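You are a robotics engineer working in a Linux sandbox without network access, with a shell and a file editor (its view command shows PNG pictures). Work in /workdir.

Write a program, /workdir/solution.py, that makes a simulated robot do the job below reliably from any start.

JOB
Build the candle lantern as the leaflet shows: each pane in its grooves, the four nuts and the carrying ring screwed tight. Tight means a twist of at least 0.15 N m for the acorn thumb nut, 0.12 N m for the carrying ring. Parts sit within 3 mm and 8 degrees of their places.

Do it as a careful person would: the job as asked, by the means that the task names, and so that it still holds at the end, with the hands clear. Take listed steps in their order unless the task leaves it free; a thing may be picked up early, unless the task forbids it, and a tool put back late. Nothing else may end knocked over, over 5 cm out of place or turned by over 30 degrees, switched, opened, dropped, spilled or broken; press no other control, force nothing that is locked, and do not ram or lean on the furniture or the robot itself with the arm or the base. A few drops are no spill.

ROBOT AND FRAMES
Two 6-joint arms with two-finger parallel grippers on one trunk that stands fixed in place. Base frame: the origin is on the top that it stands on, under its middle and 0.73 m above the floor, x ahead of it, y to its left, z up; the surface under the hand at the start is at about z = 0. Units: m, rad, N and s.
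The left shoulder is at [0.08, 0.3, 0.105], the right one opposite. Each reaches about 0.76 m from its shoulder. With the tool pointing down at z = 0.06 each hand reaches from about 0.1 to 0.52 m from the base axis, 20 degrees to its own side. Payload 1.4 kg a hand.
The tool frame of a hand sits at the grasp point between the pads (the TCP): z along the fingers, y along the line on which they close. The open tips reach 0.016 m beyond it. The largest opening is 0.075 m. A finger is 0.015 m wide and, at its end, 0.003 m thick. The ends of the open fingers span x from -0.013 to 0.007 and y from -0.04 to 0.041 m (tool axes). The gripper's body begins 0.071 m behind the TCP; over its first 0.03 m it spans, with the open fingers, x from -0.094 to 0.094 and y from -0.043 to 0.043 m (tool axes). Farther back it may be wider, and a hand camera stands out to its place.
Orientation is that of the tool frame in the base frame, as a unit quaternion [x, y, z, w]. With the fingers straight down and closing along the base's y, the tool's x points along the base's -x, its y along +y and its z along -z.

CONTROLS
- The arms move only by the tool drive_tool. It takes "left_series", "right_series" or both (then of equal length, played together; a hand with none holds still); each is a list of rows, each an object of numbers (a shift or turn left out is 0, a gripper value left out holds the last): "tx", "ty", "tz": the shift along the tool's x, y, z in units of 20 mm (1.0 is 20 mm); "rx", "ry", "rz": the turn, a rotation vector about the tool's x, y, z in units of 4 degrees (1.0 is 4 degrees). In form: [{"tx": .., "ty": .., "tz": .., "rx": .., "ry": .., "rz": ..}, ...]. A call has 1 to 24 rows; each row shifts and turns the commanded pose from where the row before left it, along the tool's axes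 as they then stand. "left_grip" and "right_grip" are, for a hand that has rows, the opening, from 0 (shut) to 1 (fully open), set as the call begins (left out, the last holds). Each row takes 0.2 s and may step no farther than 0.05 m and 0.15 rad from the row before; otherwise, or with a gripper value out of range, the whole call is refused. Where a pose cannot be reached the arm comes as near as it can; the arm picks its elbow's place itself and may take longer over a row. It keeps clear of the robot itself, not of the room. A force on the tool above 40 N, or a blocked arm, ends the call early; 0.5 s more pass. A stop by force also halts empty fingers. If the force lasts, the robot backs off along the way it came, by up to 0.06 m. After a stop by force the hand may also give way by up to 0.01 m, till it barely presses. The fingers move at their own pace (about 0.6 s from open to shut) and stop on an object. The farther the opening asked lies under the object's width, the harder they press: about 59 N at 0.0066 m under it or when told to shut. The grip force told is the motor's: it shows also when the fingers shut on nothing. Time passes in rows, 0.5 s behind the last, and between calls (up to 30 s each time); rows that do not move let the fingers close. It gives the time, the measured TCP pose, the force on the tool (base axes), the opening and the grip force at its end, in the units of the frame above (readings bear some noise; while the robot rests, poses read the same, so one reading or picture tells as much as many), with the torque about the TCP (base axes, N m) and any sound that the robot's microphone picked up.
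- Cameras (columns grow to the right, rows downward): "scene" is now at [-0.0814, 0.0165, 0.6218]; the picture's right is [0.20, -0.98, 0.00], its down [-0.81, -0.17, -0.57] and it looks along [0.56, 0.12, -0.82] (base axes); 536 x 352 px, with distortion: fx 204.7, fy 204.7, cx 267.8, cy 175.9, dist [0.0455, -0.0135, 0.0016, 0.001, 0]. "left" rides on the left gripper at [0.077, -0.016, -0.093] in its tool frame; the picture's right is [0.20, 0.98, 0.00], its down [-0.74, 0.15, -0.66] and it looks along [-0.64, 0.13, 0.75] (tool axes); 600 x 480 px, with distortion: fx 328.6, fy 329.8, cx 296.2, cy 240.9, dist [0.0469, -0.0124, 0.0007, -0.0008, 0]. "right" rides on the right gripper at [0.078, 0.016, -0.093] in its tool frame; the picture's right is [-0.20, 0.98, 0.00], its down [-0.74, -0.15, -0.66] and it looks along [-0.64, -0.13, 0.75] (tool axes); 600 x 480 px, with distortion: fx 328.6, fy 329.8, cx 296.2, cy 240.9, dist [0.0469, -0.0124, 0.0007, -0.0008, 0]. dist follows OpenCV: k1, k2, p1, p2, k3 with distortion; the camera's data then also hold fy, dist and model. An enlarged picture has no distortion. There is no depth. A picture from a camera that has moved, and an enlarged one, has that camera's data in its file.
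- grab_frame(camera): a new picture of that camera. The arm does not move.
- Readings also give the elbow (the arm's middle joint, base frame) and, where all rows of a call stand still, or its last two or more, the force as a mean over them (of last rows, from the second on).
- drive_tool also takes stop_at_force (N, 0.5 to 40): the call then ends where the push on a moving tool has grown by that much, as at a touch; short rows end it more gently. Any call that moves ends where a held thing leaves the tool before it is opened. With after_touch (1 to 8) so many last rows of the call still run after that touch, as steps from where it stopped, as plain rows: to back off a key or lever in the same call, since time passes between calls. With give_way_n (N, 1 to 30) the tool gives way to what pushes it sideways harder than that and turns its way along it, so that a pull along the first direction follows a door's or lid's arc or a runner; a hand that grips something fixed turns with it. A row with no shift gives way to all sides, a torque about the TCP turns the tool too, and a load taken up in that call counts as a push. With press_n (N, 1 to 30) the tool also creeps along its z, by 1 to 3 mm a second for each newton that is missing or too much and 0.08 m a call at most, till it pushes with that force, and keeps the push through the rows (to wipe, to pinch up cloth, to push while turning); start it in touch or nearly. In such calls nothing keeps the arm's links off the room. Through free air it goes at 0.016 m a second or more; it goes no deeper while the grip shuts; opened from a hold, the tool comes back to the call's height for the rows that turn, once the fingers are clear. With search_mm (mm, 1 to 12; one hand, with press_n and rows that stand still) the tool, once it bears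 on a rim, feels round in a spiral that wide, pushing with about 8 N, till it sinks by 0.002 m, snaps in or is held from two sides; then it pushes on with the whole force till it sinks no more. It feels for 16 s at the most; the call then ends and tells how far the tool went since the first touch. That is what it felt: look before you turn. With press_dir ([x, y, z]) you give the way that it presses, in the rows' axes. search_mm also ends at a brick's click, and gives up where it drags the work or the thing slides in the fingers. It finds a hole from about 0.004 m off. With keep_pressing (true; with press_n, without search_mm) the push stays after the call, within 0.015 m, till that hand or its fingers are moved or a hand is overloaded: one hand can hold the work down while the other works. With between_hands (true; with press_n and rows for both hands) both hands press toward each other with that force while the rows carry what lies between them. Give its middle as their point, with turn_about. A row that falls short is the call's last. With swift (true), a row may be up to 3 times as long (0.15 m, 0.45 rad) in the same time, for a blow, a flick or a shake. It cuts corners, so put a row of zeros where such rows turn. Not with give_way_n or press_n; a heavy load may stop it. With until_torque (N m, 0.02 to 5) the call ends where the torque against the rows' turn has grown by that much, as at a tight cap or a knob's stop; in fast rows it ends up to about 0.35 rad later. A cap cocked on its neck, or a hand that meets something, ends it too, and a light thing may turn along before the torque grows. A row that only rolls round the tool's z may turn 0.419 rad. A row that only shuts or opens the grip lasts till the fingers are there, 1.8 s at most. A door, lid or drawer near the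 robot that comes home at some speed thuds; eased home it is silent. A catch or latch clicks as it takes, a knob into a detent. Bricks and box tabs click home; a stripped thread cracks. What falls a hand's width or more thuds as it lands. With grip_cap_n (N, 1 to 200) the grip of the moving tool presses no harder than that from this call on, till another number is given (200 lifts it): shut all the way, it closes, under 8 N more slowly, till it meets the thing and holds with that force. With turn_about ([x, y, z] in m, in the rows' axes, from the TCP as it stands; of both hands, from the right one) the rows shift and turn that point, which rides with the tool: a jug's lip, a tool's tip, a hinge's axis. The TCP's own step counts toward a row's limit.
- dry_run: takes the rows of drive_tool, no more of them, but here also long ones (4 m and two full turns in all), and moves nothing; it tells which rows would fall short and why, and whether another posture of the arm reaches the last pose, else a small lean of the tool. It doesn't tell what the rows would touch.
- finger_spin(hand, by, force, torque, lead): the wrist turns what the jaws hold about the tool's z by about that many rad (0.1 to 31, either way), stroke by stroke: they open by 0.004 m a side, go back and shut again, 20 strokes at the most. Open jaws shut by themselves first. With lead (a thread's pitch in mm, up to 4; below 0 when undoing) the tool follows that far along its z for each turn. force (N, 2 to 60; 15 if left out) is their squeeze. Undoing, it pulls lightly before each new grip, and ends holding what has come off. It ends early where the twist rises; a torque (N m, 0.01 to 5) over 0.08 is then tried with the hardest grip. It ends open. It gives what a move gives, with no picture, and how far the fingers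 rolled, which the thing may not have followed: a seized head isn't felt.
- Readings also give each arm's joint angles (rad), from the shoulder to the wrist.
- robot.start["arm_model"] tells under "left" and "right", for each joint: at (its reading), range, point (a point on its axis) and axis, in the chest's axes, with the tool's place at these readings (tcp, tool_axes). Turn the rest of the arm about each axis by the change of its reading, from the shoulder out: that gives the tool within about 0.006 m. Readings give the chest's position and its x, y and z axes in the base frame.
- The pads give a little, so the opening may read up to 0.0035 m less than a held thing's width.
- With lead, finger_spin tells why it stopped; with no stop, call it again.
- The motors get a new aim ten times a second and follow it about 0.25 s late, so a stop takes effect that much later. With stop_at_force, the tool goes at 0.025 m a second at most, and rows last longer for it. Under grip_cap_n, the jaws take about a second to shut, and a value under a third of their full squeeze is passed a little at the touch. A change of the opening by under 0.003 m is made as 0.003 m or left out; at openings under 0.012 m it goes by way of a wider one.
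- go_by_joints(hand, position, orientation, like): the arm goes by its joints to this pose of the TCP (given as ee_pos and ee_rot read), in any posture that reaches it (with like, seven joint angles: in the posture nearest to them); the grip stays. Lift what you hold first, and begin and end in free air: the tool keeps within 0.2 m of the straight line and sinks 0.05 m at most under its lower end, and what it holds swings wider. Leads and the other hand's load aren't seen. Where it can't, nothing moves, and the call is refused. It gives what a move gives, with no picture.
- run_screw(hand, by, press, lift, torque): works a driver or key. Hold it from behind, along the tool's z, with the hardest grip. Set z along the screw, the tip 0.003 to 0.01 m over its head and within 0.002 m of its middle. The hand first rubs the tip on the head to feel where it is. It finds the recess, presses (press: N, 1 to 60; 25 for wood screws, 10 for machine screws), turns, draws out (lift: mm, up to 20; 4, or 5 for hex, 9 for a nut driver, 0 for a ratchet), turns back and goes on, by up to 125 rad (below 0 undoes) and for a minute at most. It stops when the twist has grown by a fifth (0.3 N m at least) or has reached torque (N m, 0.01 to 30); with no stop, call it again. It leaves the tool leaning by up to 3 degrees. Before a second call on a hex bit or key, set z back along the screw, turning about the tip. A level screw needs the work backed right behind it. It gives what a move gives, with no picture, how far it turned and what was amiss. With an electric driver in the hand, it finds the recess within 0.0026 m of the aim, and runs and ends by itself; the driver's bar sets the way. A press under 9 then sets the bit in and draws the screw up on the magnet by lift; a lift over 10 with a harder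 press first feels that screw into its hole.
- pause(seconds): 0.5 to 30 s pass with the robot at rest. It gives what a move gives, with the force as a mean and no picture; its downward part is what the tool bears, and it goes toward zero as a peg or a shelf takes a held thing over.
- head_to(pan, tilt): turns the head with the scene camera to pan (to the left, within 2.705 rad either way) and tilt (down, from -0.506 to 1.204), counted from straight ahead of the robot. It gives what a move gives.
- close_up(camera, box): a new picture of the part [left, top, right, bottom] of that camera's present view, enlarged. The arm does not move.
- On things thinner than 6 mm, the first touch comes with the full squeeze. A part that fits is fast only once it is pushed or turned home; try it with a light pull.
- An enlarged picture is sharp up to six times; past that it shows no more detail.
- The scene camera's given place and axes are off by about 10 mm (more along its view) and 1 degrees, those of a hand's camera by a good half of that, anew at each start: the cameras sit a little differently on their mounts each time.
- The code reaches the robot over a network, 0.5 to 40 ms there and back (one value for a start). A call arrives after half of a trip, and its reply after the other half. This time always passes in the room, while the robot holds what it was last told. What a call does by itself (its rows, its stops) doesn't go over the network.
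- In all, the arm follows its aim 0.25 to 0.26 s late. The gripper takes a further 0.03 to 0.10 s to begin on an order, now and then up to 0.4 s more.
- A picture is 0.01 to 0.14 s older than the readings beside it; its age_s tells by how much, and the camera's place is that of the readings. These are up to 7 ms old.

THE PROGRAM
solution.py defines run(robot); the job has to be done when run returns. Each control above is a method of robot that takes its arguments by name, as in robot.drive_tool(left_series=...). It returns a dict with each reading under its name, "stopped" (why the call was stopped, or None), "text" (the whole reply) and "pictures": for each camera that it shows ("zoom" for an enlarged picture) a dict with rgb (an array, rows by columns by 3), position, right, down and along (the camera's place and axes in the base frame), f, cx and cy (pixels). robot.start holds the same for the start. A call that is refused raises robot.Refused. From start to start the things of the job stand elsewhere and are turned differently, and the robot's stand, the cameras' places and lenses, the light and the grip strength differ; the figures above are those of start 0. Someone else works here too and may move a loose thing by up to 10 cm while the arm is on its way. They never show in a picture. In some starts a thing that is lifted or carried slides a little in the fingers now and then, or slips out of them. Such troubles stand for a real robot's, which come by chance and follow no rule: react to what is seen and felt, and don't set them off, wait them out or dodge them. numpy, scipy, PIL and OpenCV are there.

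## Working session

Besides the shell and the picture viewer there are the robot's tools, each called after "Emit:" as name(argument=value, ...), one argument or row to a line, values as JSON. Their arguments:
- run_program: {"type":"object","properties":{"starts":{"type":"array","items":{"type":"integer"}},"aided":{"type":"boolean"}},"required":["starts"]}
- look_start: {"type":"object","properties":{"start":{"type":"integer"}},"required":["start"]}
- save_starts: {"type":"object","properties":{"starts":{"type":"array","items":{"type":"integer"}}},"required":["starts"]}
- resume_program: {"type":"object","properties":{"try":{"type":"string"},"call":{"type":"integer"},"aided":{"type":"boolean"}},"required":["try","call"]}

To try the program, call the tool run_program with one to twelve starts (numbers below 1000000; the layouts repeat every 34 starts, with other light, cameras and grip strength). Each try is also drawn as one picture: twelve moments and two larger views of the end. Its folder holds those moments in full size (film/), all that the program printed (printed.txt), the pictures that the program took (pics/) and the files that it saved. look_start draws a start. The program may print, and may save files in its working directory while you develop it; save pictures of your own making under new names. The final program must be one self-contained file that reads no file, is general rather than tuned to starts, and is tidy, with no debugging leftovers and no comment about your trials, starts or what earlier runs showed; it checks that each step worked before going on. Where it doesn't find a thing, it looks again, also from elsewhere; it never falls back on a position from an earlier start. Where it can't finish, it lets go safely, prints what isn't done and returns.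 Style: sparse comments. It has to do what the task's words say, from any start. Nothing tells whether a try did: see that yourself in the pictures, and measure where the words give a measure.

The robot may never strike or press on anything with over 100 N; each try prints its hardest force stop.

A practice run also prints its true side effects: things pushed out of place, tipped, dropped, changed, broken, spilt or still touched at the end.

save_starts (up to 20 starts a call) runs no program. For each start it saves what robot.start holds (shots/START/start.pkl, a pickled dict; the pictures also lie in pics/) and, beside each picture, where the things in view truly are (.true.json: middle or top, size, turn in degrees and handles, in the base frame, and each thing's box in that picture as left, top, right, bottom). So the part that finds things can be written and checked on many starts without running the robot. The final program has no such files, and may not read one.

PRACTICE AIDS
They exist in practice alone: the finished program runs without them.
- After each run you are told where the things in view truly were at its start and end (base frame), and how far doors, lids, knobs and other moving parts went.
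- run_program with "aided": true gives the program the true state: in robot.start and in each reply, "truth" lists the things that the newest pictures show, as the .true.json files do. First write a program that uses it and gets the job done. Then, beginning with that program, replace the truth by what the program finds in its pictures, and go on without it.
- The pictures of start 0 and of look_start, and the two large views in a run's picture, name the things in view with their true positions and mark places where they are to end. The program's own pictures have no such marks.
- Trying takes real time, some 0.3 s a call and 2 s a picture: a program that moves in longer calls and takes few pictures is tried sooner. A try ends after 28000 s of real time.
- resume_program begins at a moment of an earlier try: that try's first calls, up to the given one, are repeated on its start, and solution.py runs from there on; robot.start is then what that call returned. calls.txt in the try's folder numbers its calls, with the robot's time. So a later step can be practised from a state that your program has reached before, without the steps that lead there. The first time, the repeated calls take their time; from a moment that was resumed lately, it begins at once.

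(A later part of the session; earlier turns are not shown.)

```bash
cd /workdir; cat src/40_arm.py src/60_bench.py
```

```text
# -------------------------------------------------------------------- arms

OPEN = 0.075
ROW_KEYS, ROW_UNITS = ("tx", "ty", "tz", "rx", "ry", "rz"), spread(20, 20, 20, 4, 4, 4)
# Standard deviations of joint offsets, joint give under weight, the shoulder's place and the camera's mount.
ARM_ERRORS = np.r_[DEG * np.array([0.7, 0.7, 0.7, 2.5, 2.5, 2.5]),
                   0, 0.002, 0.003, 0.012, 0.02, 0, spread(5, 5, 3, 0.6, 0.6, 0.6), spread(3.5, 3.5, 7, 0.5, 0.5, 0.5)]
REACH = np.array([1, 1, 0.6, 0.08, 0.08, 0.04])
HEAD_ERRORS = spread(6, 6, 12, 0.8, 0.8, 0.8)
MASSES = (1, 0.9, (0, 0, 0.13)), (2, 0.9, (-0.05, 0, 0.13)), (3, 0.75, (0, 0, 0.07)), (5, 0.7, (0, 0, 0.07))


class Lost(Trouble):
    """A part is not where it was thought to be."""

    def __init__(self, part, how="is not where it was"):
        super().__init__(f"the {part.name} {how}")
        self.part = part


def gripper(side, hand, gap, headroom=0):
    """Pose, shape and safety margin of a gripper's parts; headroom is granted under the fingers."""
    fingers = [(shift(z=headroom) @ hand @ shift(y=s * gap / 2), FINGERS[s], 0) for s in (1, -1)]
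    return [(hand, HANDS[side], 0.002)] + fingers


class Camera:
    def __init__(self, robot, name, frame):
        self.robot, self.name, self.frame = robot, name, frame
        self.whole = View(robot.start["pictures"][name], frame)
        self.told = self.whole.told

    def sees(self, points, border=3):
        local = apply(inv(self.frame.pose), points)
        return (local[..., 2] > 0.03) & self.whole.inside(self.whole.pixel(local), border)

    def take(self, box=None):
        if box is None:
            picture = self.robot.grab_frame(camera=self.name)["pictures"][self.name]
        else:
            picture = self.robot.close_up(camera=self.name, box=[int(b) for b in box])["pictures"]["zoom"]
        view = View(picture, self.frame)
        self.told = view.told
        return view

    def look(self, points=None):
        """A picture, enlarged as far as these points allow."""
        seen = () if points is None else points[self.sees(points, -20)]
        if len(seen) < 2:
            return self.take()
        uv, size = self.whole.project(seen), self.whole.size
        share = max(((np.ptp(uv, axis=0) * 1.1 + 16) / size).max(), 1 / 6)
        if share > 0.8:
            return self.take()
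        corner = np.clip((uv.min(0) + uv.max(0) - share * size) / 2, 0, size * (1 - share))
        return self.take(np.r_[corner, corner + share * size])


class Arm:
    """One arm. Poses are true ones as far as known; joint angles are those of the motors."""

    def __init__(self, robot, name, side):
        self.robot, self.name, self.side = robot, name, side
        self.errors = np.zeros(len(ARM_ERRORS))
        self.hand = Frame(name + " hand", shape=HANDS[side])
        self.fingers = [Frame("finger", parent=self.hand, shape=FINGERS[s]) for s in (1, -1)]
        self.links = [Frame("link", shape=shape) for shape in ARM_LINKS.values()]
        self.pedestal = Frame("pedestal", SHOULDER[side], shape=PEDESTAL)
        self.bodies = [self.hand, *self.fingers, *self.links]
        self.grasp = Frame("grasp", parent=self.hand)
        self.camera = Camera(robot, name, Frame(name + " camera", parent=self.hand))
        self.load, self.held_gap = None, 0
        self.fix = np.eye(4)
        self.read(robot.start)
        self.mount = inv(chain(side, self.q)[-1]) @ self.camera.told
        self.camera.frame.T = self.mount
        self.aim, self.lag = self.q, np.zeros(6)

    def bend(self, q, errors):
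        frames, torque = chain(self.side, q), np.zeros(np.shape(q))
        for link, mass, centre in MASSES:
            point = frames[link][..., :3, :3] @ centre + frames[link][..., :3, 3]
            for k in range(1, link + 1):
                lever, axis = point - frames[k][..., :3, 3], frames[k][..., :3, JOINT_AXES[k]]
                torque[..., k] += 9.8 * mass * (lever[..., 0] * axis[..., 1] - lever[..., 1] * axis[..., 0])
        return errors[..., :6] + errors[..., 6:12] * torque

    def seat(self, errors):
        return SHOULDER[self.side] @ from_twist(errors[..., 12:18]) @ inv(SHOULDER[self.side])

    def frames(self, q, errors=None):
        errors = self.errors if errors is None else errors
        seat = self.seat(errors)
        return [seat @ T for T in chain(self.side, q + self.bend(q, errors))]

    def joints(self, poses):
        true = joints_for(self.side, inv(self.seat(self.errors)) @ poses)
        return true - self.bend(true - self.errors[:6], self.errors)

    def update(self, q):
        self.q = q
        frames = self.frames(q)
        self.hand.T = self.fix @ frames[-1]
        for link, k in zip(self.links, ARM_LINKS):
            link.T = frames[k]

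    def read(self, reply):
        pose = shift(*reply[self.name + "_ee_pos"])
        pose[:3, :3] = Rotation.from_quat(reply[self.name + "_ee_rot"]).as_matrix()
        self.update(joints_for(self.side, pose))
        self.gap = reply[self.name + "_finger_gap"]
        self.squeeze = reply[self.name + "_finger_force"]
        self.force = np.array(reply[self.name + "_ft_force"])
        self.torque = np.array(reply[self.name + "_ft_torque"])
        for finger, side in zip(self.fingers, (1, -1)):
            finger.T = shift(y=side * self.gap / 2)

    def snapshot(self, points):
        """A view that stays where it was taken when the arm moves on."""
        view = self.camera.look(points)
        view.frame = Frame("eye", self.camera.frame.pose)
        return view

    def trust(self):
        """Keeps what a fit found for the hand's pose, until the arm travels on."""
        self.fix = self.hand.T @ inv(self.frames(self.q)[-1])

    def unload(self):
        part, self.load = self.load, None
        if part.parent is self.grasp:
            part.attach(None)
        self.grasp.T = np.eye(4)
        return part

    def send(self, path, gap=None, **options):
        """Plays one row for each set of joint angles; tells whether the call was stopped."""
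        for first in range(0, len(path), 24):
            part = path[first:first + 24]
            pose, rows = chain(self.side, self.aim)[-1], []
            for goal in chain(self.side, np.array(part))[-1]:
                step = to_twist(inv(pose) @ goal).round(4)  # the controller's resolution
                rows.append(dict(zip(ROW_KEYS, (step / ROW_UNITS).tolist())))
                pose = pose @ from_twist(step)
            options[self.name + "_series"] = rows
            if gap is not None:
                options[self.name + "_grip"] = float(np.clip(gap / OPEN, 0, 1))
            reply = self.robot.drive_tool(**options)
            self.read(reply)
            stopped = reply["stopped"] or ("out of reach" in reply["text"] and "out of reach")
            self.aim = self.q if stopped else joints_for(self.side, pose)
            if self.load and (self.gap < self.held_gap - 0.0025 or self.squeeze < 0.5):
                raise Lost(self.unload(), "slipped out of the fingers")
            if reply["stopped"] and not options.keys() & {"stop_at_force", "until_torque"}:
                raise Trouble(f"the {self.name} arm was {reply['stopped']}")
            if stopped:
                return stopped
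        return None

    def play(self, path, pace=1.0, **options):
        """Follows a dense joint path with a soft start and end."""
        path = np.r_[[self.aim], path]
        poses = chain(self.side, path)[-1]
        steps = to_twist(inv(poses[:-1]) @ poses[1:])
        length = np.max([norm(steps[:, :3]) / 0.045, norm(steps[:, 3:]) / 0.135, abs(np.diff(path, axis=0)).max(1) / 0.2], 0)
        length = np.r_[0, np.cumsum(length / pace + 1e-9)]
        count = int(length[-1] + min(1.5, 2 * length[-1])) + 1
        share = np.minimum(1, (np.minimum(np.arange(count), np.arange(count)[::-1]) + 1) / 2.6)
        while share.max() / share.sum() * length[-1] > 1:
            share = np.insert(share, len(share) // 2, 1)
        at = np.cumsum(share) / share.sum() * length[-1]
        return self.send(np.column_stack([np.interp(at, length, column) for column in path.T]), **options)

    def follow(self, poses, pace=0.3, **options):
        return self.play(self.joints(inv(self.fix) @ poses) + self.lag, pace, **options)

    @property
    def commanded(self):
        return self.fix @ self.frames(self.aim - self.lag)[-1]

    def glide(self, goal, pace=0.3, **options):
        """Moves the tool straight to the goal."""
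        return self.follow(between(self.commanded, goal, np.linspace(0, 1, 21)[1:]), pace, **options)

    def settle(self, goal, within=0.0008, tries=3, tips=None):
        """Goes to the goal through free air and makes up for friction and sag; tips are points in the tool's frame."""
        if norm(to_twist(inv(goal) @ self.commanded) * REACH) > within / 2:
            self.glide(goal)
        for attempt in range(tries):
            miss = norm(to_twist(inv(goal) @ self.hand.pose) * REACH)
            log("settle", self.name, mmdeg(to_twist(inv(goal) @ self.hand.pose)), self.lag * 1000)
            if tips is not None:
                miss = max(miss / 3, norm((apply(goal, tips) - apply(self.hand.pose, tips))[:, :2]).max())
            if miss < within:
                break
            self.lag += (0.9 if miss > 0.002 else 0.55) * (self.aim - self.q - self.lag)
            self.follow(goal[None], 1.0)

    def grip(self, gap, force=200, rows=2):
        self.send(np.tile(self.aim, (rows, 1)), gap, grip_cap_n=force)

    def clearance(self, q, points, gap=None, load=None, headroom=0):
        """How far the arm keeps from the points, the table and itself; load is a shape and its pose in the hand."""
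        frames = self.frames(q)
        ends = gripper(self.side, frames[-1], self.gap if gap is None else gap, headroom)
        if load is not None:
            ends.append((frames[-1] @ load[1], load[0], 0))
        with_pedestal = np.r_[points, apply(self.pedestal.pose, FENCE.cloud)]
        room = [shape.nearest(frames[k], points) - 0.008 for k, shape in ARM_LINKS.items()]
        room = [np.min(room, 0) * FAR / (FAR - 0.008)]
        for T, shape, margin in ends:
            corners = apply(T, shape.corners)
            room += [shape.nearest(T, with_pedestal) - margin, corners[..., 2].min(1) - margin,
                     ARM_LINKS[1].distance(apply(inv(frames[1]), corners)).min(1) * 1.2 - 0.005]
        room += [apply(frames[k], ARM_LINKS[k].corners)[..., 2].min(1) - 0.02 for k in (2, 3)]
        return np.min(room, 0)


class Calibration:
    """Finds the errors of the arms and of the scene camera from sightings of things that stand on the table."""

    def __init__(self, arms, head, targets):
        self.arms, self.head, self.targets = arms, head, targets
        self.sightings, self.mounts = [], []
        self.head_error = np.zeros(6)

    @staticmethod
    def weight(information, floor):
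        return np.linalg.cholesky(np.linalg.inv(np.linalg.inv(information + np.eye(6)) + np.diag(floor ** 2))).T

    def add_mount(self, arm, information):
        self.mounts.append((arm, arm.camera.frame.T, self.weight(information, spread(0.2, 0.2, 0.5, 0.1, 0.1, 0.1))))

    def add(self, arm, target, information):
        """Notes where a camera (the scene's without an arm) was fitted to be, relative to a target."""
        camera = arm.camera if arm else self.head
        self.sightings.append((arm, arm.q if arm else None, self.targets.index(target), inv(target.pose) @ camera.frame.pose,
                               self.weight(information, spread(0.4, 0.4, 0.5, 0.08, 0.08, 0.08))))

    def split(self, x):
        n = len(ARM_ERRORS)
        return {arm: x[..., k * n:k * n + n] for k, arm in enumerate(self.arms)}, x[..., 2 * n:2 * n + 6], x[..., 2 * n + 6:]

    def misses(self, x):
        errors, head, places = self.split(x)
        targets = flat(places[:, 0::3], places[:, 1::3], places[:, 2::3])
        out = []
        for owner in (*self.arms, None):
            some = [s for s in self.sightings if s[0] is owner]
            if not some:
                continue
            _, q, place, seen, weight = map(np.array, zip(*some))
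            if owner:
                e = errors[owner]
                camera = owner.frames(q, e[:, None])[-1] @ (owner.mount @ from_twist(e[:, 18:]))[:, None]
            else:
                camera = (self.head.told @ from_twist(head))[:, None]
            out.append((weight @ to_twist(inv(targets[:, place] @ seen) @ camera)[..., None])[..., 0])
        for arm, seen, weight in self.mounts:
            out.append((to_twist(inv(seen) @ arm.mount @ from_twist(errors[arm][:, 18:])) @ weight.T)[:, None])
        return np.concatenate(out, 1)

    def solve(self):
        places = np.ravel([(*f.T[:2, 3], yaw_of(f.T)) for f in self.targets])
        sigma = np.r_[ARM_ERRORS, ARM_ERRORS, HEAD_ERRORS, np.tile([0.05, 0.05, 0.3], len(self.targets))]
        x = np.concatenate([arm.errors for arm in self.arms] + [self.head_error, places])
        mean = np.r_[np.zeros(len(x) - len(places)), places]
        for tolerance in (100, 20, 5, 4):
            misses = self.misses(x + np.r_[np.zeros((1, len(x))), np.diag(sigma * 1e-3)])
            trust = 1 / np.sqrt(1 + np.sum(misses[0] ** 2, 1, keepdims=True) / tolerance ** 2)
            J = ((misses[1:] - misses[0]) * trust * 1e3).reshape(len(x), -1)
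            gradient = J @ (misses[0] * trust).ravel() + (x - mean) / np.maximum(sigma, 1e-9)
            x = x - sigma * np.linalg.solve(J @ J.T + np.eye(len(x)), gradient)
        errors, self.head_error, places = self.split(x)
        for target, place in zip(self.targets, places.reshape(-1, 3)):
            target.T = flat(*place)
        self.head.frame.T = self.head.told @ from_twist(self.head_error)
        for arm in self.arms:
            arm.errors, arm.fix = errors[arm], np.eye(4)
            arm.camera.frame.T = arm.mount @ from_twist(arm.errors[18:])
            arm.update(arm.q)
        return norm(misses[0])
# ------------------------------------------------------------ moving about

PARKED = np.array([2.2, 0.3, 1.2, 0.9, 0, 0])
WAITING = np.array([0.2, -0.1, 1.3, 1.3, 0, 0])
NUDGES = np.array([(0.02, 0, 0.02), (-0.01, 0.017, 0.02), (-0.01, -0.017, 0.02)])
LEVERS = np.array([0.5, 0.5, 0.45, 0.28, 0.2, 0.12])
VARIETY = np.array([1.5, 1.3, 1, 1, 1.2, 0.7])


def above(T, height):
    return shift(z=height) @ T


def cloud_of(frames):
    return np.vstack([apply(f.pose, f.shape.cloud) for f in frames])


def sampled(corners, step=0.012):
    """Joint angles along a path with these corners."""
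    length = np.r_[0, np.cumsum(norm(np.diff(corners, axis=0) * LEVERS) + 1e-9)]
    at = np.union1d(np.arange(0, length[-1], step), length)
    return np.column_stack([np.interp(at, length, column) for column in np.transpose(corners)])


def free_share(starts, targets, free):
    """The share of each straight joint path that is free, from its start on."""
    counts = (norm((targets - starts) * LEVERS) / 0.012).astype(int) + 1
    reached = counts.copy()
    for stride in (5, 1):
        path = np.repeat(np.arange(len(counts)), reached // stride)
        step = np.concatenate([np.arange(stride - 1, count, stride) for count in reached])
        if len(path):
            blocked = ~free(starts[path] + (targets - starts)[path] * ((step + 1) / counts[path])[:, None])
            np.minimum.at(reached, path[blocked], step[blocked])
    return reached / counts


def connect(ends, free, rng):
    """The corners of a free joint path, found by growing a tree of paths from either end."""
    trees = [[[end]] for end in ends]
    for _ in range(40):
        fresh, tree = trees[0][-25:], trees[1]
        goals, tips = (np.array([path[-1] for path in paths]) for paths in (fresh, tree))
        apart = cdist(goals * LEVERS, tips * LEVERS)
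        some = np.argsort(apart.min(1))[:10]
        nearest = apart[some].argmin(1)
        for i, j, share in zip(some, nearest, free_share(goals[some], tips[nearest], free)):
            if share == 1:
                corners = np.array(fresh[i] + tree[j][::-1])
                return corners if np.all(corners[0] == ends[0]) else corners[::-1]
        upward = rng.uniform(0.05, 0.8, (30, 1)) * rng.normal((0, -0.4, -0.4, 0, 0, 0), 1, (30, 6))
        targets = rng.choice(np.r_[tips, ends], 30) + upward
        nearest = cdist(targets * LEVERS, tips * LEVERS).argmin(1)
        for j, target, share in zip(nearest, targets, free_share(tips[nearest], targets, free)):
            if share > 0:
                tree.append(tree[j] + [tips[j] + 0.85 * share * (target - tips[j])])
        trees.reverse()
    return None


def shortened(corners, free):
    """The shortest free path over points of this one."""
    if len(corners) == 2:
        return corners
    points = sampled(corners, norm(np.diff(corners, axis=0) * LEVERS).sum() / 9)
    i, j = np.triu_indices(len(points), 2)
    lengths = np.triu(cdist(points * LEVERS, points * LEVERS) + 0.03, 1)
    lengths[i, j] *= free_share(points[i], points[j], free) == 1
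    before, path = dijkstra(lengths, indices=0, return_predecessors=True)[1], [len(points) - 1]
    while path[0]:
        path.insert(0, before[path[0]])
    return points[path]


class Bench:
    """The robot and what it knows of the things around it."""

    def __init__(self, robot):
        self.robot = robot
        self.left, self.right = self.arms = Arm(robot, "left", 1), Arm(robot, "right", -1)
        self.head = Camera(robot, "scene", Frame("scene camera"))
        self.mast = Frame("mast", shape=MAST)
        self.base, self.things = None, []
        self.lost = {}
        self.watching = False
        self.variety = 0
        self.rng = np.random.default_rng(1)

    def other(self, arm):
        return self.right if arm is self.left else self.left

    def bodies(self):
        return self.things + [self.mast] + [b for arm in self.arms for b in arm.bodies + [arm.pedestal]]

    def obstacles(self, arm, ignore=(), with_other=True):
        other = self.other(arm)
        frames = [f for f in self.things if f not in ignore and f is not arm.load] + [self.mast]
        return np.r_[cloud_of(frames + (other.bodies if with_other else [])), apply(other.pedestal.pose, FENCE.cloud)]

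    def route(self, arm, goal, gap):
        """A joint path that gains room and height as it leaves its ends."""
        points = self.obstacles(arm)
        load = arm.load and (arm.load.shape, inv(arm.hand.pose) @ arm.load.pose)
        ends = np.array([arm.q, goal])
        room, heights = np.minimum(arm.clearance(ends, points, gap, load), FAR), chain(arm.side, ends)[-1][:, 2, 3]

        def free(q):
            away = cdist(q * LEVERS, ends * LEVERS)
            good = slack(arm.side, q) > min(0.03, slack(arm.side, ends).min() - 0.001)
            good &= chain(arm.side, q)[-1][:, 2, 3] > np.minimum((heights + 0.2 * away).min(1), 0.12) - 0.01
            needed = np.minimum((room - 0.3 * abs(room) + 0.12 * away).min(1), 0.019) - 0.001
            if good.any():
                good[good] = arm.clearance(q[good], points, gap, load) > needed[good]
            return good

        corners = connect(ends, free, self.rng)
        return None if corners is None else sampled(shortened(corners, free))

    def travel(self, arm, goal, gap=None, right_of_way=True):
        """Goes to these joint angles on a path that keeps clear of everything."""
        if norm((goal - arm.q) * LEVERS) < 0.002 and gap is None:
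            return
        arm.fix = np.eye(4)
        arm.update(arm.q)
        width = max(arm.gap, gap or 0)
        path, other = self.route(arm, goal, width), self.other(arm)
        if path is None and right_of_way and not self.is_parked(other):
            self.travel(other, self.parking(other), right_of_way=False)
            path = self.route(arm, goal, width)
        if path is None:
            raise Trouble(f"the {arm.name} arm finds no free way")
        arm.lag = np.zeros(6)
        if arm.play(path[1:], 0.7 if arm.load else 1.0, gap=gap):
            raise Trouble(f"the {arm.name} arm falls short")

    @staticmethod
    def parking(arm):
        return (WAITING if arm.load else PARKED) * [arm.side, 1, 1, 1, 1, 1]

    def is_parked(self, arm):
        return abs(arm.q - self.parking(arm)).max() < 0.1

    def park(self, arm):
        if not self.is_parked(arm):
            self.travel(arm, self.parking(arm))

    def clear_the_view(self):
        """Leaves the start pose upward, before anything is known of the table."""
        for arm in self.arms:
            t = np.linspace(0, 1, 21)[1:]
            place = flat(*arm.hand.pose[:2, 3], arm.q[0], arm.hand.pose[2, 3])
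            tilt = turn(Y, -30 * DEG * np.clip(1.15 * t - 0.15, 0, 1))
            rising = arm.joints(above(place, (0.24 - place[2, 3]) * t) @ tilt @ inv(place) @ arm.hand.pose)
            arm.play(np.r_[rising, sampled([rising[-1], self.parking(arm)])])
            self.park(arm)
        self.robot.head_to(pan=0.0, tilt=1.05)
        self.head.frame.T = self.head.take().told

    def panorama(self, focal=600):
        """The table as the scene camera sees it, joined from enlarged pictures."""
        whole = self.head.take()
        uv = np.clip(whole.project(WORKSPACE), 0, whole.size)
        low, high, tile = uv.min(0), uv.max(0), whole.size * whole.f[0] / focal * 1.1
        counts = np.ceil((high - low - 6) / (tile - 6)).astype(int)
        first = np.floor((low - whole.centre) / whole.f * focal)
        size = np.ceil((high - low) / whole.f * focal).astype(int)
        rgb = np.zeros((size[1], size[0], 3), np.uint8)
        for corner in np.column_stack(grid(*map(np.linspace, low, high - tile, counts))):
            view = self.head.take(np.r_[corner, corner + tile])
            scale = focal / view.f[0]
            matrix = np.c_[scale * np.eye(2), -scale * view.centre - first]
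            (u0, v0), (u1, v1) = corner.astype(int), (corner + tile).astype(int)
            gain = np.median(whole.rgb[v0:v1, u0:u1], (0, 1)) / np.median(view.rgb, (0, 1))
            evened = np.clip(view.rgb * gain, 0, 255).astype(np.uint8)
            covered = cv2.warpAffine(np.full(evened.shape[:2], 255, np.uint8), matrix, size) == 255
            rgb[covered] = cv2.warpAffine(evened, matrix, size)[covered]
        axes = dict(zip(("right", "down", "along", "position"), view.told[:3].T))
        return View(dict(rgb=rgb, f=focal, cx=-first[0], cy=-first[1], **axes), self.head.frame)

    def vantages(self, arm, point, distances, roll, stray=0):
        """Joint angles at which the hand camera sees the point past the fingertips, straying so far from their middle."""
        offset, count = point - SHOULDER[arm.side][:3, 3], 60000 if stray else 8000
        heading = np.arctan2(offset[1], offset[0]) + self.rng.uniform(-1, 1, count) * max(roll, 1.5)
        poses = tool(heading, self.rng.uniform(-0.2, 1.7, count)) @ turn(Z, self.rng.uniform(-roll, roll, count))
        camera = poses @ arm.camera.frame.T
        rays = unit([0, -0.33, 1] + stray * self.rng.uniform(-1, 1, (count, 3)) * [1, 0.3, 0])
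        poses[:, :3, 3] = point - (camera[:, :3, :3] @ rays[..., None])[..., 0] * self.rng.uniform(*distances, (count, 1))
        poses[:, :3, 3] -= camera[:, :3, 3]
        q = arm.joints(poses)
        return q[slack(arm.side, q) > 0.08]

    def sight(self, calibration, arm, target, doubt):
        """Fits a picture of the target, taken with the arm's camera or else the scene's, and adds it to the calibration."""
        view = (arm.camera if arm else self.head).look(apply(target.pose, target.shape.corners))
        free = {arm.hand: doubt * spread(3, 3, 3, 0.8, 0.8, 0.8)} if arm else {self.head.frame: HEAD_ERRORS}
        fit = Fit([view], [[target]], free, self.bodies())
        good = fit.quality(target) > 0.55
        log("sight", arm and arm.name, target.name, fit.quality(target), fit.x, fit=fit, keep=not good)
        if good:
            calibration.add(arm, target, fit.information(view, target))
        fit.undo()
        if calibration.sightings:
            self.misses = calibration.solve()
        return good

    def tour(self, arm, targets, count):
        """Very different postures from which the arm sees each of the targets, the most common one first."""
        points, stops = np.vstack([self.obstacles(arm) + d for d in NUDGES]), []
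        for target, wanted in ((targets[-1], count // 3), (targets[0], count), (targets[-1], count)):
            q = self.vantages(arm, apply(target.pose, [0, 0, 0.04]), (0.23, 0.36), 1.5)
            hands = arm.frames(q)[-1]
            eyes = (hands @ arm.camera.frame.T)[:, :3, 3]
            q = q[(eyes[:, 2] > 0.12) & (hands[:, 2, 3] > 0.08) & (hands[:, 0, 3] < 0.5) & (q[:, 1] > -0.6)][:1500]
            q = q[arm.clearance(q, points) > 0.022]
            while len(q) and len(stops) < wanted:
                apart = norm((q[:, None] - ([stop[0] for stop in stops] or np.median(q, 0))) * VARIETY).min(1)
                if stops and apart.max() < 0.5:
                    break
                stops.append((q[apart.argmax() if stops else apart.argmin()], target))
        return stops

    def calibrate(self):
        self.survey()
        targets = [self.base] + self.loose("roof")
        calibration = Calibration(self.arms, self.head, targets)
        for target in targets:
            self.sight(calibration, None, target, 1)
        for arm in self.arms:
            fit = Fit([arm.camera.whole], [arm.fingers], {arm.camera.frame: ARM_ERRORS[18:] * 1.3})
            if fit.quality(*arm.fingers) > 0.6:
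                calibration.add_mount(arm, fit.information(arm.camera.whole, *arm.fingers))
            else:
                fit.undo()
            stops, seen = self.tour(arm, targets, 9), 0
            while stops:
                q, target = stops.pop(np.argmin([norm((q - arm.q) * LEVERS) for q, _ in stops]) if seen else 0)
                self.travel(arm, q)
                seen += self.sight(calibration, arm, target, (4, 2.5, 2, 1.5)[min(seen, 3)])
            self.park(arm)
            if seen < 5:
                raise Trouble(f"the {arm.name} camera does not see the base")
        self.survey()

    def loose(self, name):
        return [f for f in self.things if f.name == name and (f.parent is None or f.parent.name == "rack")]

    def seated(self, name):
        return [f for f in self.things if f.name == name and f.parent is self.base]

    def survey(self):
        """Finds the base and everything that is neither built in nor held. What is not seen stays as last seen."""
        for arm in self.arms:
            self.park(arm)
        slots = [SLOTS[np.argmin([norm((slot - f.T)[:3, 3]) for slot in SLOTS])] for f in self.loose("pane") if f.parent]
        racks, leaflets = self.loose("rack"), self.loose("leaflet")
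        earlier = [f for f in self.things if f in self.loose(f.name)]
        things = [f for f in self.things if f not in earlier]
        finder = Finder(self.panorama(), [f for f in self.bodies() if f not in earlier and f.parent is not self.base])
        things += (finder.find_leaflet() or leaflets) + [self.find_base(finder)]
        things += finder.find_rack(slots if racks else SLOTS, racks) or finder.adopt(racks, 1)
        for name, count in COUNTS.items():
            missing = count - sum(f.name == name for f in things)
            if missing > 0:
                found = finder.find(name, missing, name in self.lost)
                unseen = [f for f in earlier if f.name == name and f is not self.lost.get(name)]
                unseen.sort(key=lambda f: finder.shows(centre(f)[None])[0])
                things += found + finder.adopt(unseen, missing - len(found))
        self.things = things
        log("survey", {name: len(self.loose(name)) for name in COUNTS})

    def find_base(self, finder):
        if self.base is None:
            found = finder.find("base", 1)
            if not found:
                raise Trouble("the lantern base is nowhere to be seen")
            self.base = found[0]
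            Fit([finder.view], [found], {self.head.frame: HEAD_ERRORS, self.base: freedom(self.base, 3, 2)})
            return self.base
        base, before = self.base, self.base.T
        lantern = [base] + [f for f in self.things if f.parent is base]
        for wide in (False, True):
            places = [before]
            if wide:
                places = list(before @ turn(Z, degrees(-40, 40, 10)))
                places += [T @ quarter for _, T in finder.guesses(base.shape, RESTS["base"], 2) for quarter in FOUR_WAYS]
            rated = []
            for base.T in places:
                quality = finder.confirm(lantern, {base: freedom(base, 3 + 3 * wide, 2 + 2 * wide)})
                rated.append((quality - 0.03 * abs(wrap(yaw_of(base.T) - yaw_of(before))), base.T))
            quality, base.T = max(rated, key=lambda item: item[0])
            log("base", wide, quality, mmdeg(to_twist(inv(before) @ base.T)))
            if quality > (0.5 if wide else 0.65):
                finder.known += lantern
                return base
        base.T = before
        raise Trouble("the lantern is nowhere to be seen")
```

```bash
cd /workdir; cat dev/log.py; cat runs/043_start51/printed.txt | head -50; wc runs/043_start51/log.txt
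```

```text
import pickle, time, sys
np.set_printoptions(precision=2, suppress=True, linewidth=220)
np.set_printoptions(legacy='1.25')
QUIET = ["settle", "guess", "sight", "mount", "parked", "pano"]; T0 = time.time(); NLOG = [0]; ROBOT = [None]; BAD = [2]
def say(*a, **k):
    with open("log.txt", "a") as f: print(*a, file=f)
def mmdeg(x): return np.r_[x[:3] * 1000, x[3:] / DEG]
def overlay(fit, view):
    im = (255 * (view.rgb / 255) ** 0.7).astype(np.uint8)
    for t in fit.traces:
        if t.view is view:
            for p, a, f in zip(t.uv, t.agreement(), t.faint): cv2.circle(im, tuple(np.round(p * 4).astype(int)), 3, (0, 255, 255 * int(f)) if a else (255, 0, 255 * int(f)), -1, cv2.LINE_AA, 2)
    return im
def log(*a, fit=None, views=None, keep=True, done=None, dump=None, trouble=None):
    if dump:
        with open(f"V{NLOG[0] + 1:04d}.pkl", "wb") as f: _P(f).dump(dump)
    if trouble is not None and not isinstance(trouble, Trouble):
        import traceback; say(''.join(traceback.format_exception(trouble)))
    if done: checkpoint(done, a[1]); a += (" ".join(f"{n[:2]}{len(done.seated(n))}" for n in STEPS),)
    if a[0] == 'TROUBLE':
        print(*a, ROBOT[0].n); BAD[0] -= 1
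        if BAD[0] < 0: say(*a); raise SystemError('too many')
    NLOG[0] += 1
    if a[0] not in QUIET or (fit is not None and keep): say(f"[{NLOG[0]} c{ROBOT[0].n if ROBOT[0] else 0} {time.time() - T0:.0f}s cpu{time.process_time():.0f}]", *[round(float(x), 3) if isinstance(x, (float, np.floating)) else x for x in a], flush=True)
    if fit is not None and keep:
        views = views or list(dict.fromkeys(t.view for t in fit.traces))
        if views:
            ims = [overlay(fit, v) for v in views]; h = max(i.shape[0] for i in ims)
            cv2.imwrite(f"L{NLOG[0]:04d}_{a[0].replace(' ', '_')}.jpg", np.hstack([np.pad(i, ((0, h - i.shape[0]), (0, 0), (0, 0))) for i in ims])[..., ::-1])
class Spy:
    def __init__(s, robot): s.r = robot; s.n = 0; s.start = robot.start; s.Refused = robot.Refused; s.truth = robot.start.get("truth") or []; s.last = robot.start; ROBOT[0] = s
    def __getattr__(s, k):
        if k.startswith("__"): raise AttributeError(k)
        def call(**kw):
            r = getattr(s.r, k)(**kw); s.n += 1; s.last = r
            if r.get("truth") and r.get("pictures"): s.truth = r["truth"]
            if r.get("stopped") or "reach" in r["text"] or "sound" in r["text"].lower(): say("   !!", s.n, k, r.get("stopped"), [l for l in r["text"].split("\n") if "reach" in l or "sound" in l.lower()], flush=True)
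            return r
        return call
KINDS = dict(base="base", socket="socket", candle="wax", post="post", pane="pane", roof="roof", nut="nut", ring="ring")
def kind_of(t): return [k for k, w in KINDS.items() if w in t["name"].split()][0]
def truth_pose(t):
    k = kind_of(t); x, y, z = t["centre"]; yaw = t.get("yaw", 0) * DEG
    if k == "post": return flat(x, y, yaw + PI / 2, z) @ turn(Y, PI / 2) @ shift(z=-POST_LENGTH / 2)
    return flat(x, y, yaw, 0.006 if k == "pane" else 0)
class _P(pickle.Pickler):
    def persistent_id(s, o):
        if isinstance(o, Spy): return ("robot",)
        if isinstance(o, type) and globals().get(o.__name__) is o and o.__module__ == Frame.__module__: return ("cls", o.__name__)
        if isinstance(o, Shape):
            for n, v in globals().items():
                if v is o: return ("g", n)
                if isinstance(v, dict) and n.isupper():
                    for k, w in v.items():
                        if w is o: return ("d", n, k)
class _U(pickle.Unpickler):
    def persistent_load(s, p): return ROBOT[0] if p[0] == "robot" else globals()[p[1]] if p[0] != "d" else globals()[p[1]][p[2]]
def checkpoint(b, name):
    with open(f"ck_{ROBOT[0].n}.pkl", "wb") as f: _P(f).dump(b)
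def restore(run, call):
    ROBOT[0].n = call
    with open(f"/workdir/runs/{run}/ck_{call}.pkl", "rb") as f: return _U(f).load()
def guarded(f):
    def run(robot):
        import traceback
        try: f(Spy(robot))
        except Exception: print(''.join(l for l in traceback.format_exc().splitlines(True) if l.strip() and l.strip()[0] not in '~^')[-350:])
    return run
View.__getstate__ = lambda s: {k: v for k, v in s.__dict__.items() if k != "tones"}
DUMP = [False]; _fit_init = Fit.__init__
def _dumping(s, views, groups, free, others=(), *a, **kw):
    if DUMP[0] and views[0].size[0] <= 600:
        with open(f"F{NLOG[0] + 1:04d}.pkl", "wb") as f: _P(f).dump((views, groups, free, list(others)))
    _fit_init(s, views, groups, free, others, *a, **kw)
Fit.__init__ = _dumping
def load_fit(path):
    with open(path, "rb") as f: return _U(f).load()
TROUBLE the socket is not where it was 83
TROUBLE the socket is not where it was 96
TROUBLE the socket is not where it was 135
TROUBLE the socket was missed by the fingers 157
TROUBLE the socket was missed by the fingers 180
TROUBLE the socket is not where it was 198
TROUBLE the socket was missed by the fingers 222
TROUBLE the socket is not where it was 239
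TROUBLE the socket was missed by the fingers 262
TROUBLE the socket is not where it was 278
Stopped: the socket is not where it was. Not done: 1 x socket, 1 x candle, 4 x post, 4 x pane, 1 x roof, 4 x nut, 1 x ring
TROUBLE the candle is not where it was 282
TROUBLE the candle is not in its seat 345
TROUBLE the candle is not where it was 365
TROUBLE the candle is not where it was 384
TROUBLE no candle is to be seen 421
TROUBLE no arm can bring the candle to its place 442
TROUBLE no arm can bring the candle to its place 456
TROUBLE no arm can bring the candle to its place 468
Stopped: no arm can bring the candle to its place. Not done: 1 x socket, 1 x candle, 4 x post, 4 x pane, 1 x roof, 4 x nut, 1 x ring
TROUBLE the post is not where it was 498
TROUBLE the right arm was stopped in row 8 (right hand): the arm was blocked (upper arm on something outside); the commanded pose is now the measured one 499
TROUBLE the post was missed by the fingers 521
TROUBLE the post was missed by the fingers 541
TROUBLE the post is not where it was 570
TROUBLE the post is not where it was 588
TROUBLE the post is not where it was 628
TROUBLE the post is not where it was 643
un
    try: f(Spy(robot))
  File "solution.py", line 2689, in run
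    while len(b.finished(name)) < COUNTS[name]: b.persist(b.advance, name)
  File "solution.py", line 2521, in persist
    log("TROUBLE", trouble, trouble=trouble)
  File "solution.py", line 2594, in log
    if BAD[0] < 0: say(*a); raise SystemError('too many')
SystemError: too many

  343  4535 25914 runs/043_start51/log.txt
```

```bash
cd /workdir; head -90 runs/043_start51/log.txt | cut -c1-220; ls runs/043_start51 | head -80
```

```text
[32 c12 63s cpu19] survey {'roof': 1, 'pane': 4, 'post': 4, 'socket': 1, 'candle': 1, 'ring': 1, 'nut': 4}
[43 c33 147s cpu25] sight left roof 0.188 [ 1.56  0.07 -0.53  0.57  1.02  0.62]
[53 c63 208s cpu27] base False 0.918 [ 0.13 -0.25  0.   -0.01 -0.02 -0.02]
[81 c63 221s cpu35] survey {'roof': 1, 'pane': 4, 'post': 4, 'socket': 1, 'candle': 1, 'ring': 1, 'nut': 4}
[82 c63 221s cpu35] done calibrate so0 ca0 po0 pa0 ro0 nu0 ri0
[83 c63 221s cpu35] calibrated [ 1.54  1.47  3.12  1.34  1.56  1.56  2.13  2.98 21.36  6.44  2.03  1.51  2.1   1.69  1.02  0.98  3.26  1.05  0.94  1.23  2.89] [ 0.14 -0.06] 5.21
[84 c63 222s cpu36] site 0 [ 0.14 -0.06] 5.21
[85 c63 225s cpu37] drag [ 0.19 -0.04] 37.258 ['roof'] left 0.113
[86 c63 225s cpu37] room post 0.992
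[87 c63 225s cpu37] room post 0.966
[88 c63 225s cpu37] room post 1.011
[89 c63 225s cpu37] room post 1.011
[90 c63 225s cpu37] room roof 0
[91 c63 226s cpu37] relocate roof 1 [0.3  0.42]
[92 c66 242s cpu37] locate roof 0.937 [ 1.55 -0.89 -0.   -0.    0.   -0.12] [ 0.44  0.57 -1.23 -0.11 -0.05  0.05]
[95 c69 245s cpu37] locate roof 0.961 [-0.51  0.59  0.   -0.01  0.    0.17] [-0.18 -0.38  0.34 -0.06 -0.06  0.03]
[97 c71 247s cpu37] near grip [-0.73  0.41  0.1   0.18 -0.02 -0.15]
[99 c71 247s cpu37] at grip [-0.73  0.41  0.1   0.18 -0.02 -0.15]
[100 c72 248s cpu37] gripped roof 38.7 50.1
[104 c80 267s cpu37] room nut 1.105
[105 c80 267s cpu38] room nut 1.105
[106 c80 267s cpu38] room nut 1.106
[107 c80 267s cpu38] room nut 1.183
[108 c80 267s cpu38] room ring 1.521
[109 c80 267s cpu38] room socket 0.463
[110 c80 267s cpu38] relocate socket 1 [ 0.37 -0.11]
[111 c83 276s cpu39] locate socket 0.126 [ 0.89 -5.35 -0.01  0.01 -0.    0.43] [  0.25   3.61 -10.2    0.35   0.15   0.04]
[112 c83 276s cpu39] TROUBLE the socket is not where it was
[113 c93 295s cpu39] base False 0.18 [-2.02  4.56  0.    0.01 -0.02 -3.72]
[114 c93 302s cpu44] base True 0.873 [-29.99   2.03   0.02  -0.    -0.01 -13.27]
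[143 c93 311s cpu53] survey {'roof': 1, 'pane': 4, 'post': 4, 'socket': 1, 'candle': 1, 'ring': 1, 'nut': 4}
[144 c93 311s cpu53] site 0 [ 0.11 -0.06] -8.056
[145 c93 312s cpu54] drag [ 0.22 -0.05] -32.448 [] right 0.073
[146 c93 312s cpu54] room post 0.807
[147 c93 312s cpu54] relocate post 0.95 None
[148 c93 312s cpu54] room post 0.927
[149 c93 312s cpu54] room post 0.959
[150 c93 313s cpu54] room post 0.9
[151 c93 313s cpu54] room roof 1.508
[152 c93 313s cpu54] room nut 1.067
[153 c93 313s cpu54] room nut 1.081
[154 c93 313s cpu54] room nut 1.079
[155 c93 313s cpu54] room nut 1.183
[156 c93 313s cpu54] room ring 1.444
[157 c93 313s cpu54] room socket 0.409
[158 c93 314s cpu55] relocate socket 1 [ 0.37 -0.13]
[159 c96 331s cpu55] locate socket 0.119 [10.01 -0.92  0.   -0.    0.   -0.1 ] [ 6.42  0.54  0.61 -0.05  0.29  0.02]
[160 c96 331s cpu55] TROUBLE the socket is not where it was
[161 c106 345s cpu56] base False 0.888 [-1.33 -3.23  0.01 -0.01 -0.02 -3.19]
[189 c106 367s cpu66] survey {'roof': 1, 'pane': 4, 'post': 4, 'socket': 1, 'candle': 1, 'ring': 1, 'nut': 4}
[190 c106 367s cpu66] site 0 [ 0.11 -0.07] -11.246
[191 c106 368s cpu67] drag [ 0.21 -0.03] -24.88 [] left 0.073
[192 c106 368s cpu67] room post 0.747
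[193 c106 368s cpu67] relocate post 0.95 None
[194 c106 368s cpu67] room post 0.882
[195 c106 368s cpu67] room post 0.945
[196 c106 368s cpu67] room post 0.934
[197 c106 369s cpu67] room roof 1.49
[198 c106 369s cpu67] room nut 1.082
[199 c106 369s cpu67] room nut 1.073
[200 c106 369s cpu67] room nut 1.025
[201 c106 369s cpu67] room nut 1.15
[202 c106 369s cpu67] room ring 1.509
[203 c106 369s cpu67] room socket 0.811
[204 c106 369s cpu67] relocate socket 0.95 None
[205 c106 369s cpu67] room candle 1.486
[206 c109 387s cpu68] locate base 0.879 [-0.73  0.07  0.    0.    0.   -0.19] [ 0.13  0.47  0.14 -0.08 -0.14  0.04]
[209 c112 390s cpu68] locate base 0.879 [ 0.08 -0.01  0.    0.01  0.   -0.06] [ 0.8  -0.05  0.45 -0.03 -0.06  0.05]
[211 c114 392s cpu68] near grip [-0.83 -0.9  -1.86  0.15  0.09  0.18]
[214 c115 392s cpu68] at grip [ 0.23 -0.13 -0.52  0.15  0.09  0.18]
[215 c118 405s cpu68] dragged [-6.6 -0.3  0.5] [-1.48 -3.64  2.67  0.82 -0.9   0.29]
[216 c130 421s cpu68] base False 0.33 [ 6.59  3.14 -0.   -0.02  0.01 -3.  ]
[217 c130 426s cpu74] base True 0.916 [-14.95   8.42   0.     0.02  -0.04 -13.14]
[245 c130 438s cpu84] survey {'roof': 1, 'pane': 4, 'post': 4, 'socket': 1, 'candle': 1, 'ring': 1, 'nut': 4}
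[246 c130 438s cpu84] site 0.969 [ 0.2  -0.02] -38.015
[247 c130 438s cpu84] done place_base so0 ca0 po0 pa0 ro0 nu0 ri0
[248 c133 459s cpu85] examine socket
[251 c133 459s cpu85] examined socket [ 0.14 -0.2   0.03] 0.01
[252 c133 459s cpu85] plan socket 0.369 left [0.53, 0.86, 0.73, 0.75]
[253 c133 460s cpu86] relocate socket 0.788 [ 0.32 -0.13]
[254 c135 465s cpu86] locate socket 0.079 [ 9.62 -0.8   0.   -0.    0.    0.  ] [ 6.16  0.52  1.68 -0.14  0.21  0.01]
[255 c135 465s cpu86] TROUBLE the socket is not where it was
[256 c144 477s cpu87] base False 0.921 [-0.01  0.01  0.    0.03 -0.02  0.01]
[284 c144 487s cpu96] survey {'roof': 1, 'pane': 4, 'post': 4, 'socket': 1, 'candle': 1, 'ring': 1, 'nut': 4}
[285 c147 503s cpu97] examine socket
[286 c147 503s cpu97] examined socket [ 0.14 -0.2   0.03] 0.01
[287 c147 503s cpu97] plan socket 0.349 left [0.37, 0.58, 0.7, 0.58]
[288 c152 525s cpu98] locate socket 0.884 [ 0.34 -0.71  0.   -0.   -0.01 -0.05] [ 0.54  0.45  0.52 -0.05  0.5   0.02]
[290 c154 528s cpu98] locate socket 0.883 [-0.18  0.06  0.    0.   -0.    0.03] [ 0.29 -0.03  0.73  0.01  0.   -0.01]
   !! 155 drive_tool None ["left hand out of reach, approached as far as the arm can: row 2 (row 2: the arm would meet the robot's body; short by 0.004 m and 0.0 rad)"]
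F0092.pkl
F0095.pkl
F0111.pkl
F0159.pkl
F0206.pkl
F0209.pkl
F0249.pkl
F0250.pkl
F0254.pkl
F0288.pkl
F0290.pkl
F0328.pkl
F0330.pkl
F0365.pkl
F0366.pkl
F0367.pkl
F0371.pkl
F0403.pkl
F0404.pkl
F0407.pkl
F0410.pkl
F0447.pkl
F0448.pkl
F0449.pkl
F0450.pkl
F0451.pkl
F0455.pkl
F0488.pkl
F0489.pkl
F0492.pkl
F0494.pkl
F0529.pkl
F0530.pkl
F0531.pkl
F0535.pkl
F0538.pkl
F0578.pkl
F0579.pkl
F0580.pkl
F0581.pkl
F0582.pkl
F0583.pkl
F0584.pkl
F0585.pkl
F0586.pkl
F0587.pkl
F0588.pkl
F0589.pkl
F0592.pkl
F0594.pkl
F0601.pkl
F0604.pkl
F0607.pkl
F0614.pkl
F0619.pkl
F0626.pkl
F0639.pkl
F0641.pkl
F0681.pkl
F0684.pkl
F0726.pkl
F0727.pkl
F0731.pkl
F0735.pkl
F0776.pkl
F0777.pkl
F0778.pkl
F0779.pkl
F0780.pkl
F0781.pkl
F0782.pkl
F0783.pkl
F0785.pkl
F0786.pkl
F0787.pkl
F0788.pkl
F0789.pkl
F0790.pkl
F0791.pkl
F0792.pkl
```

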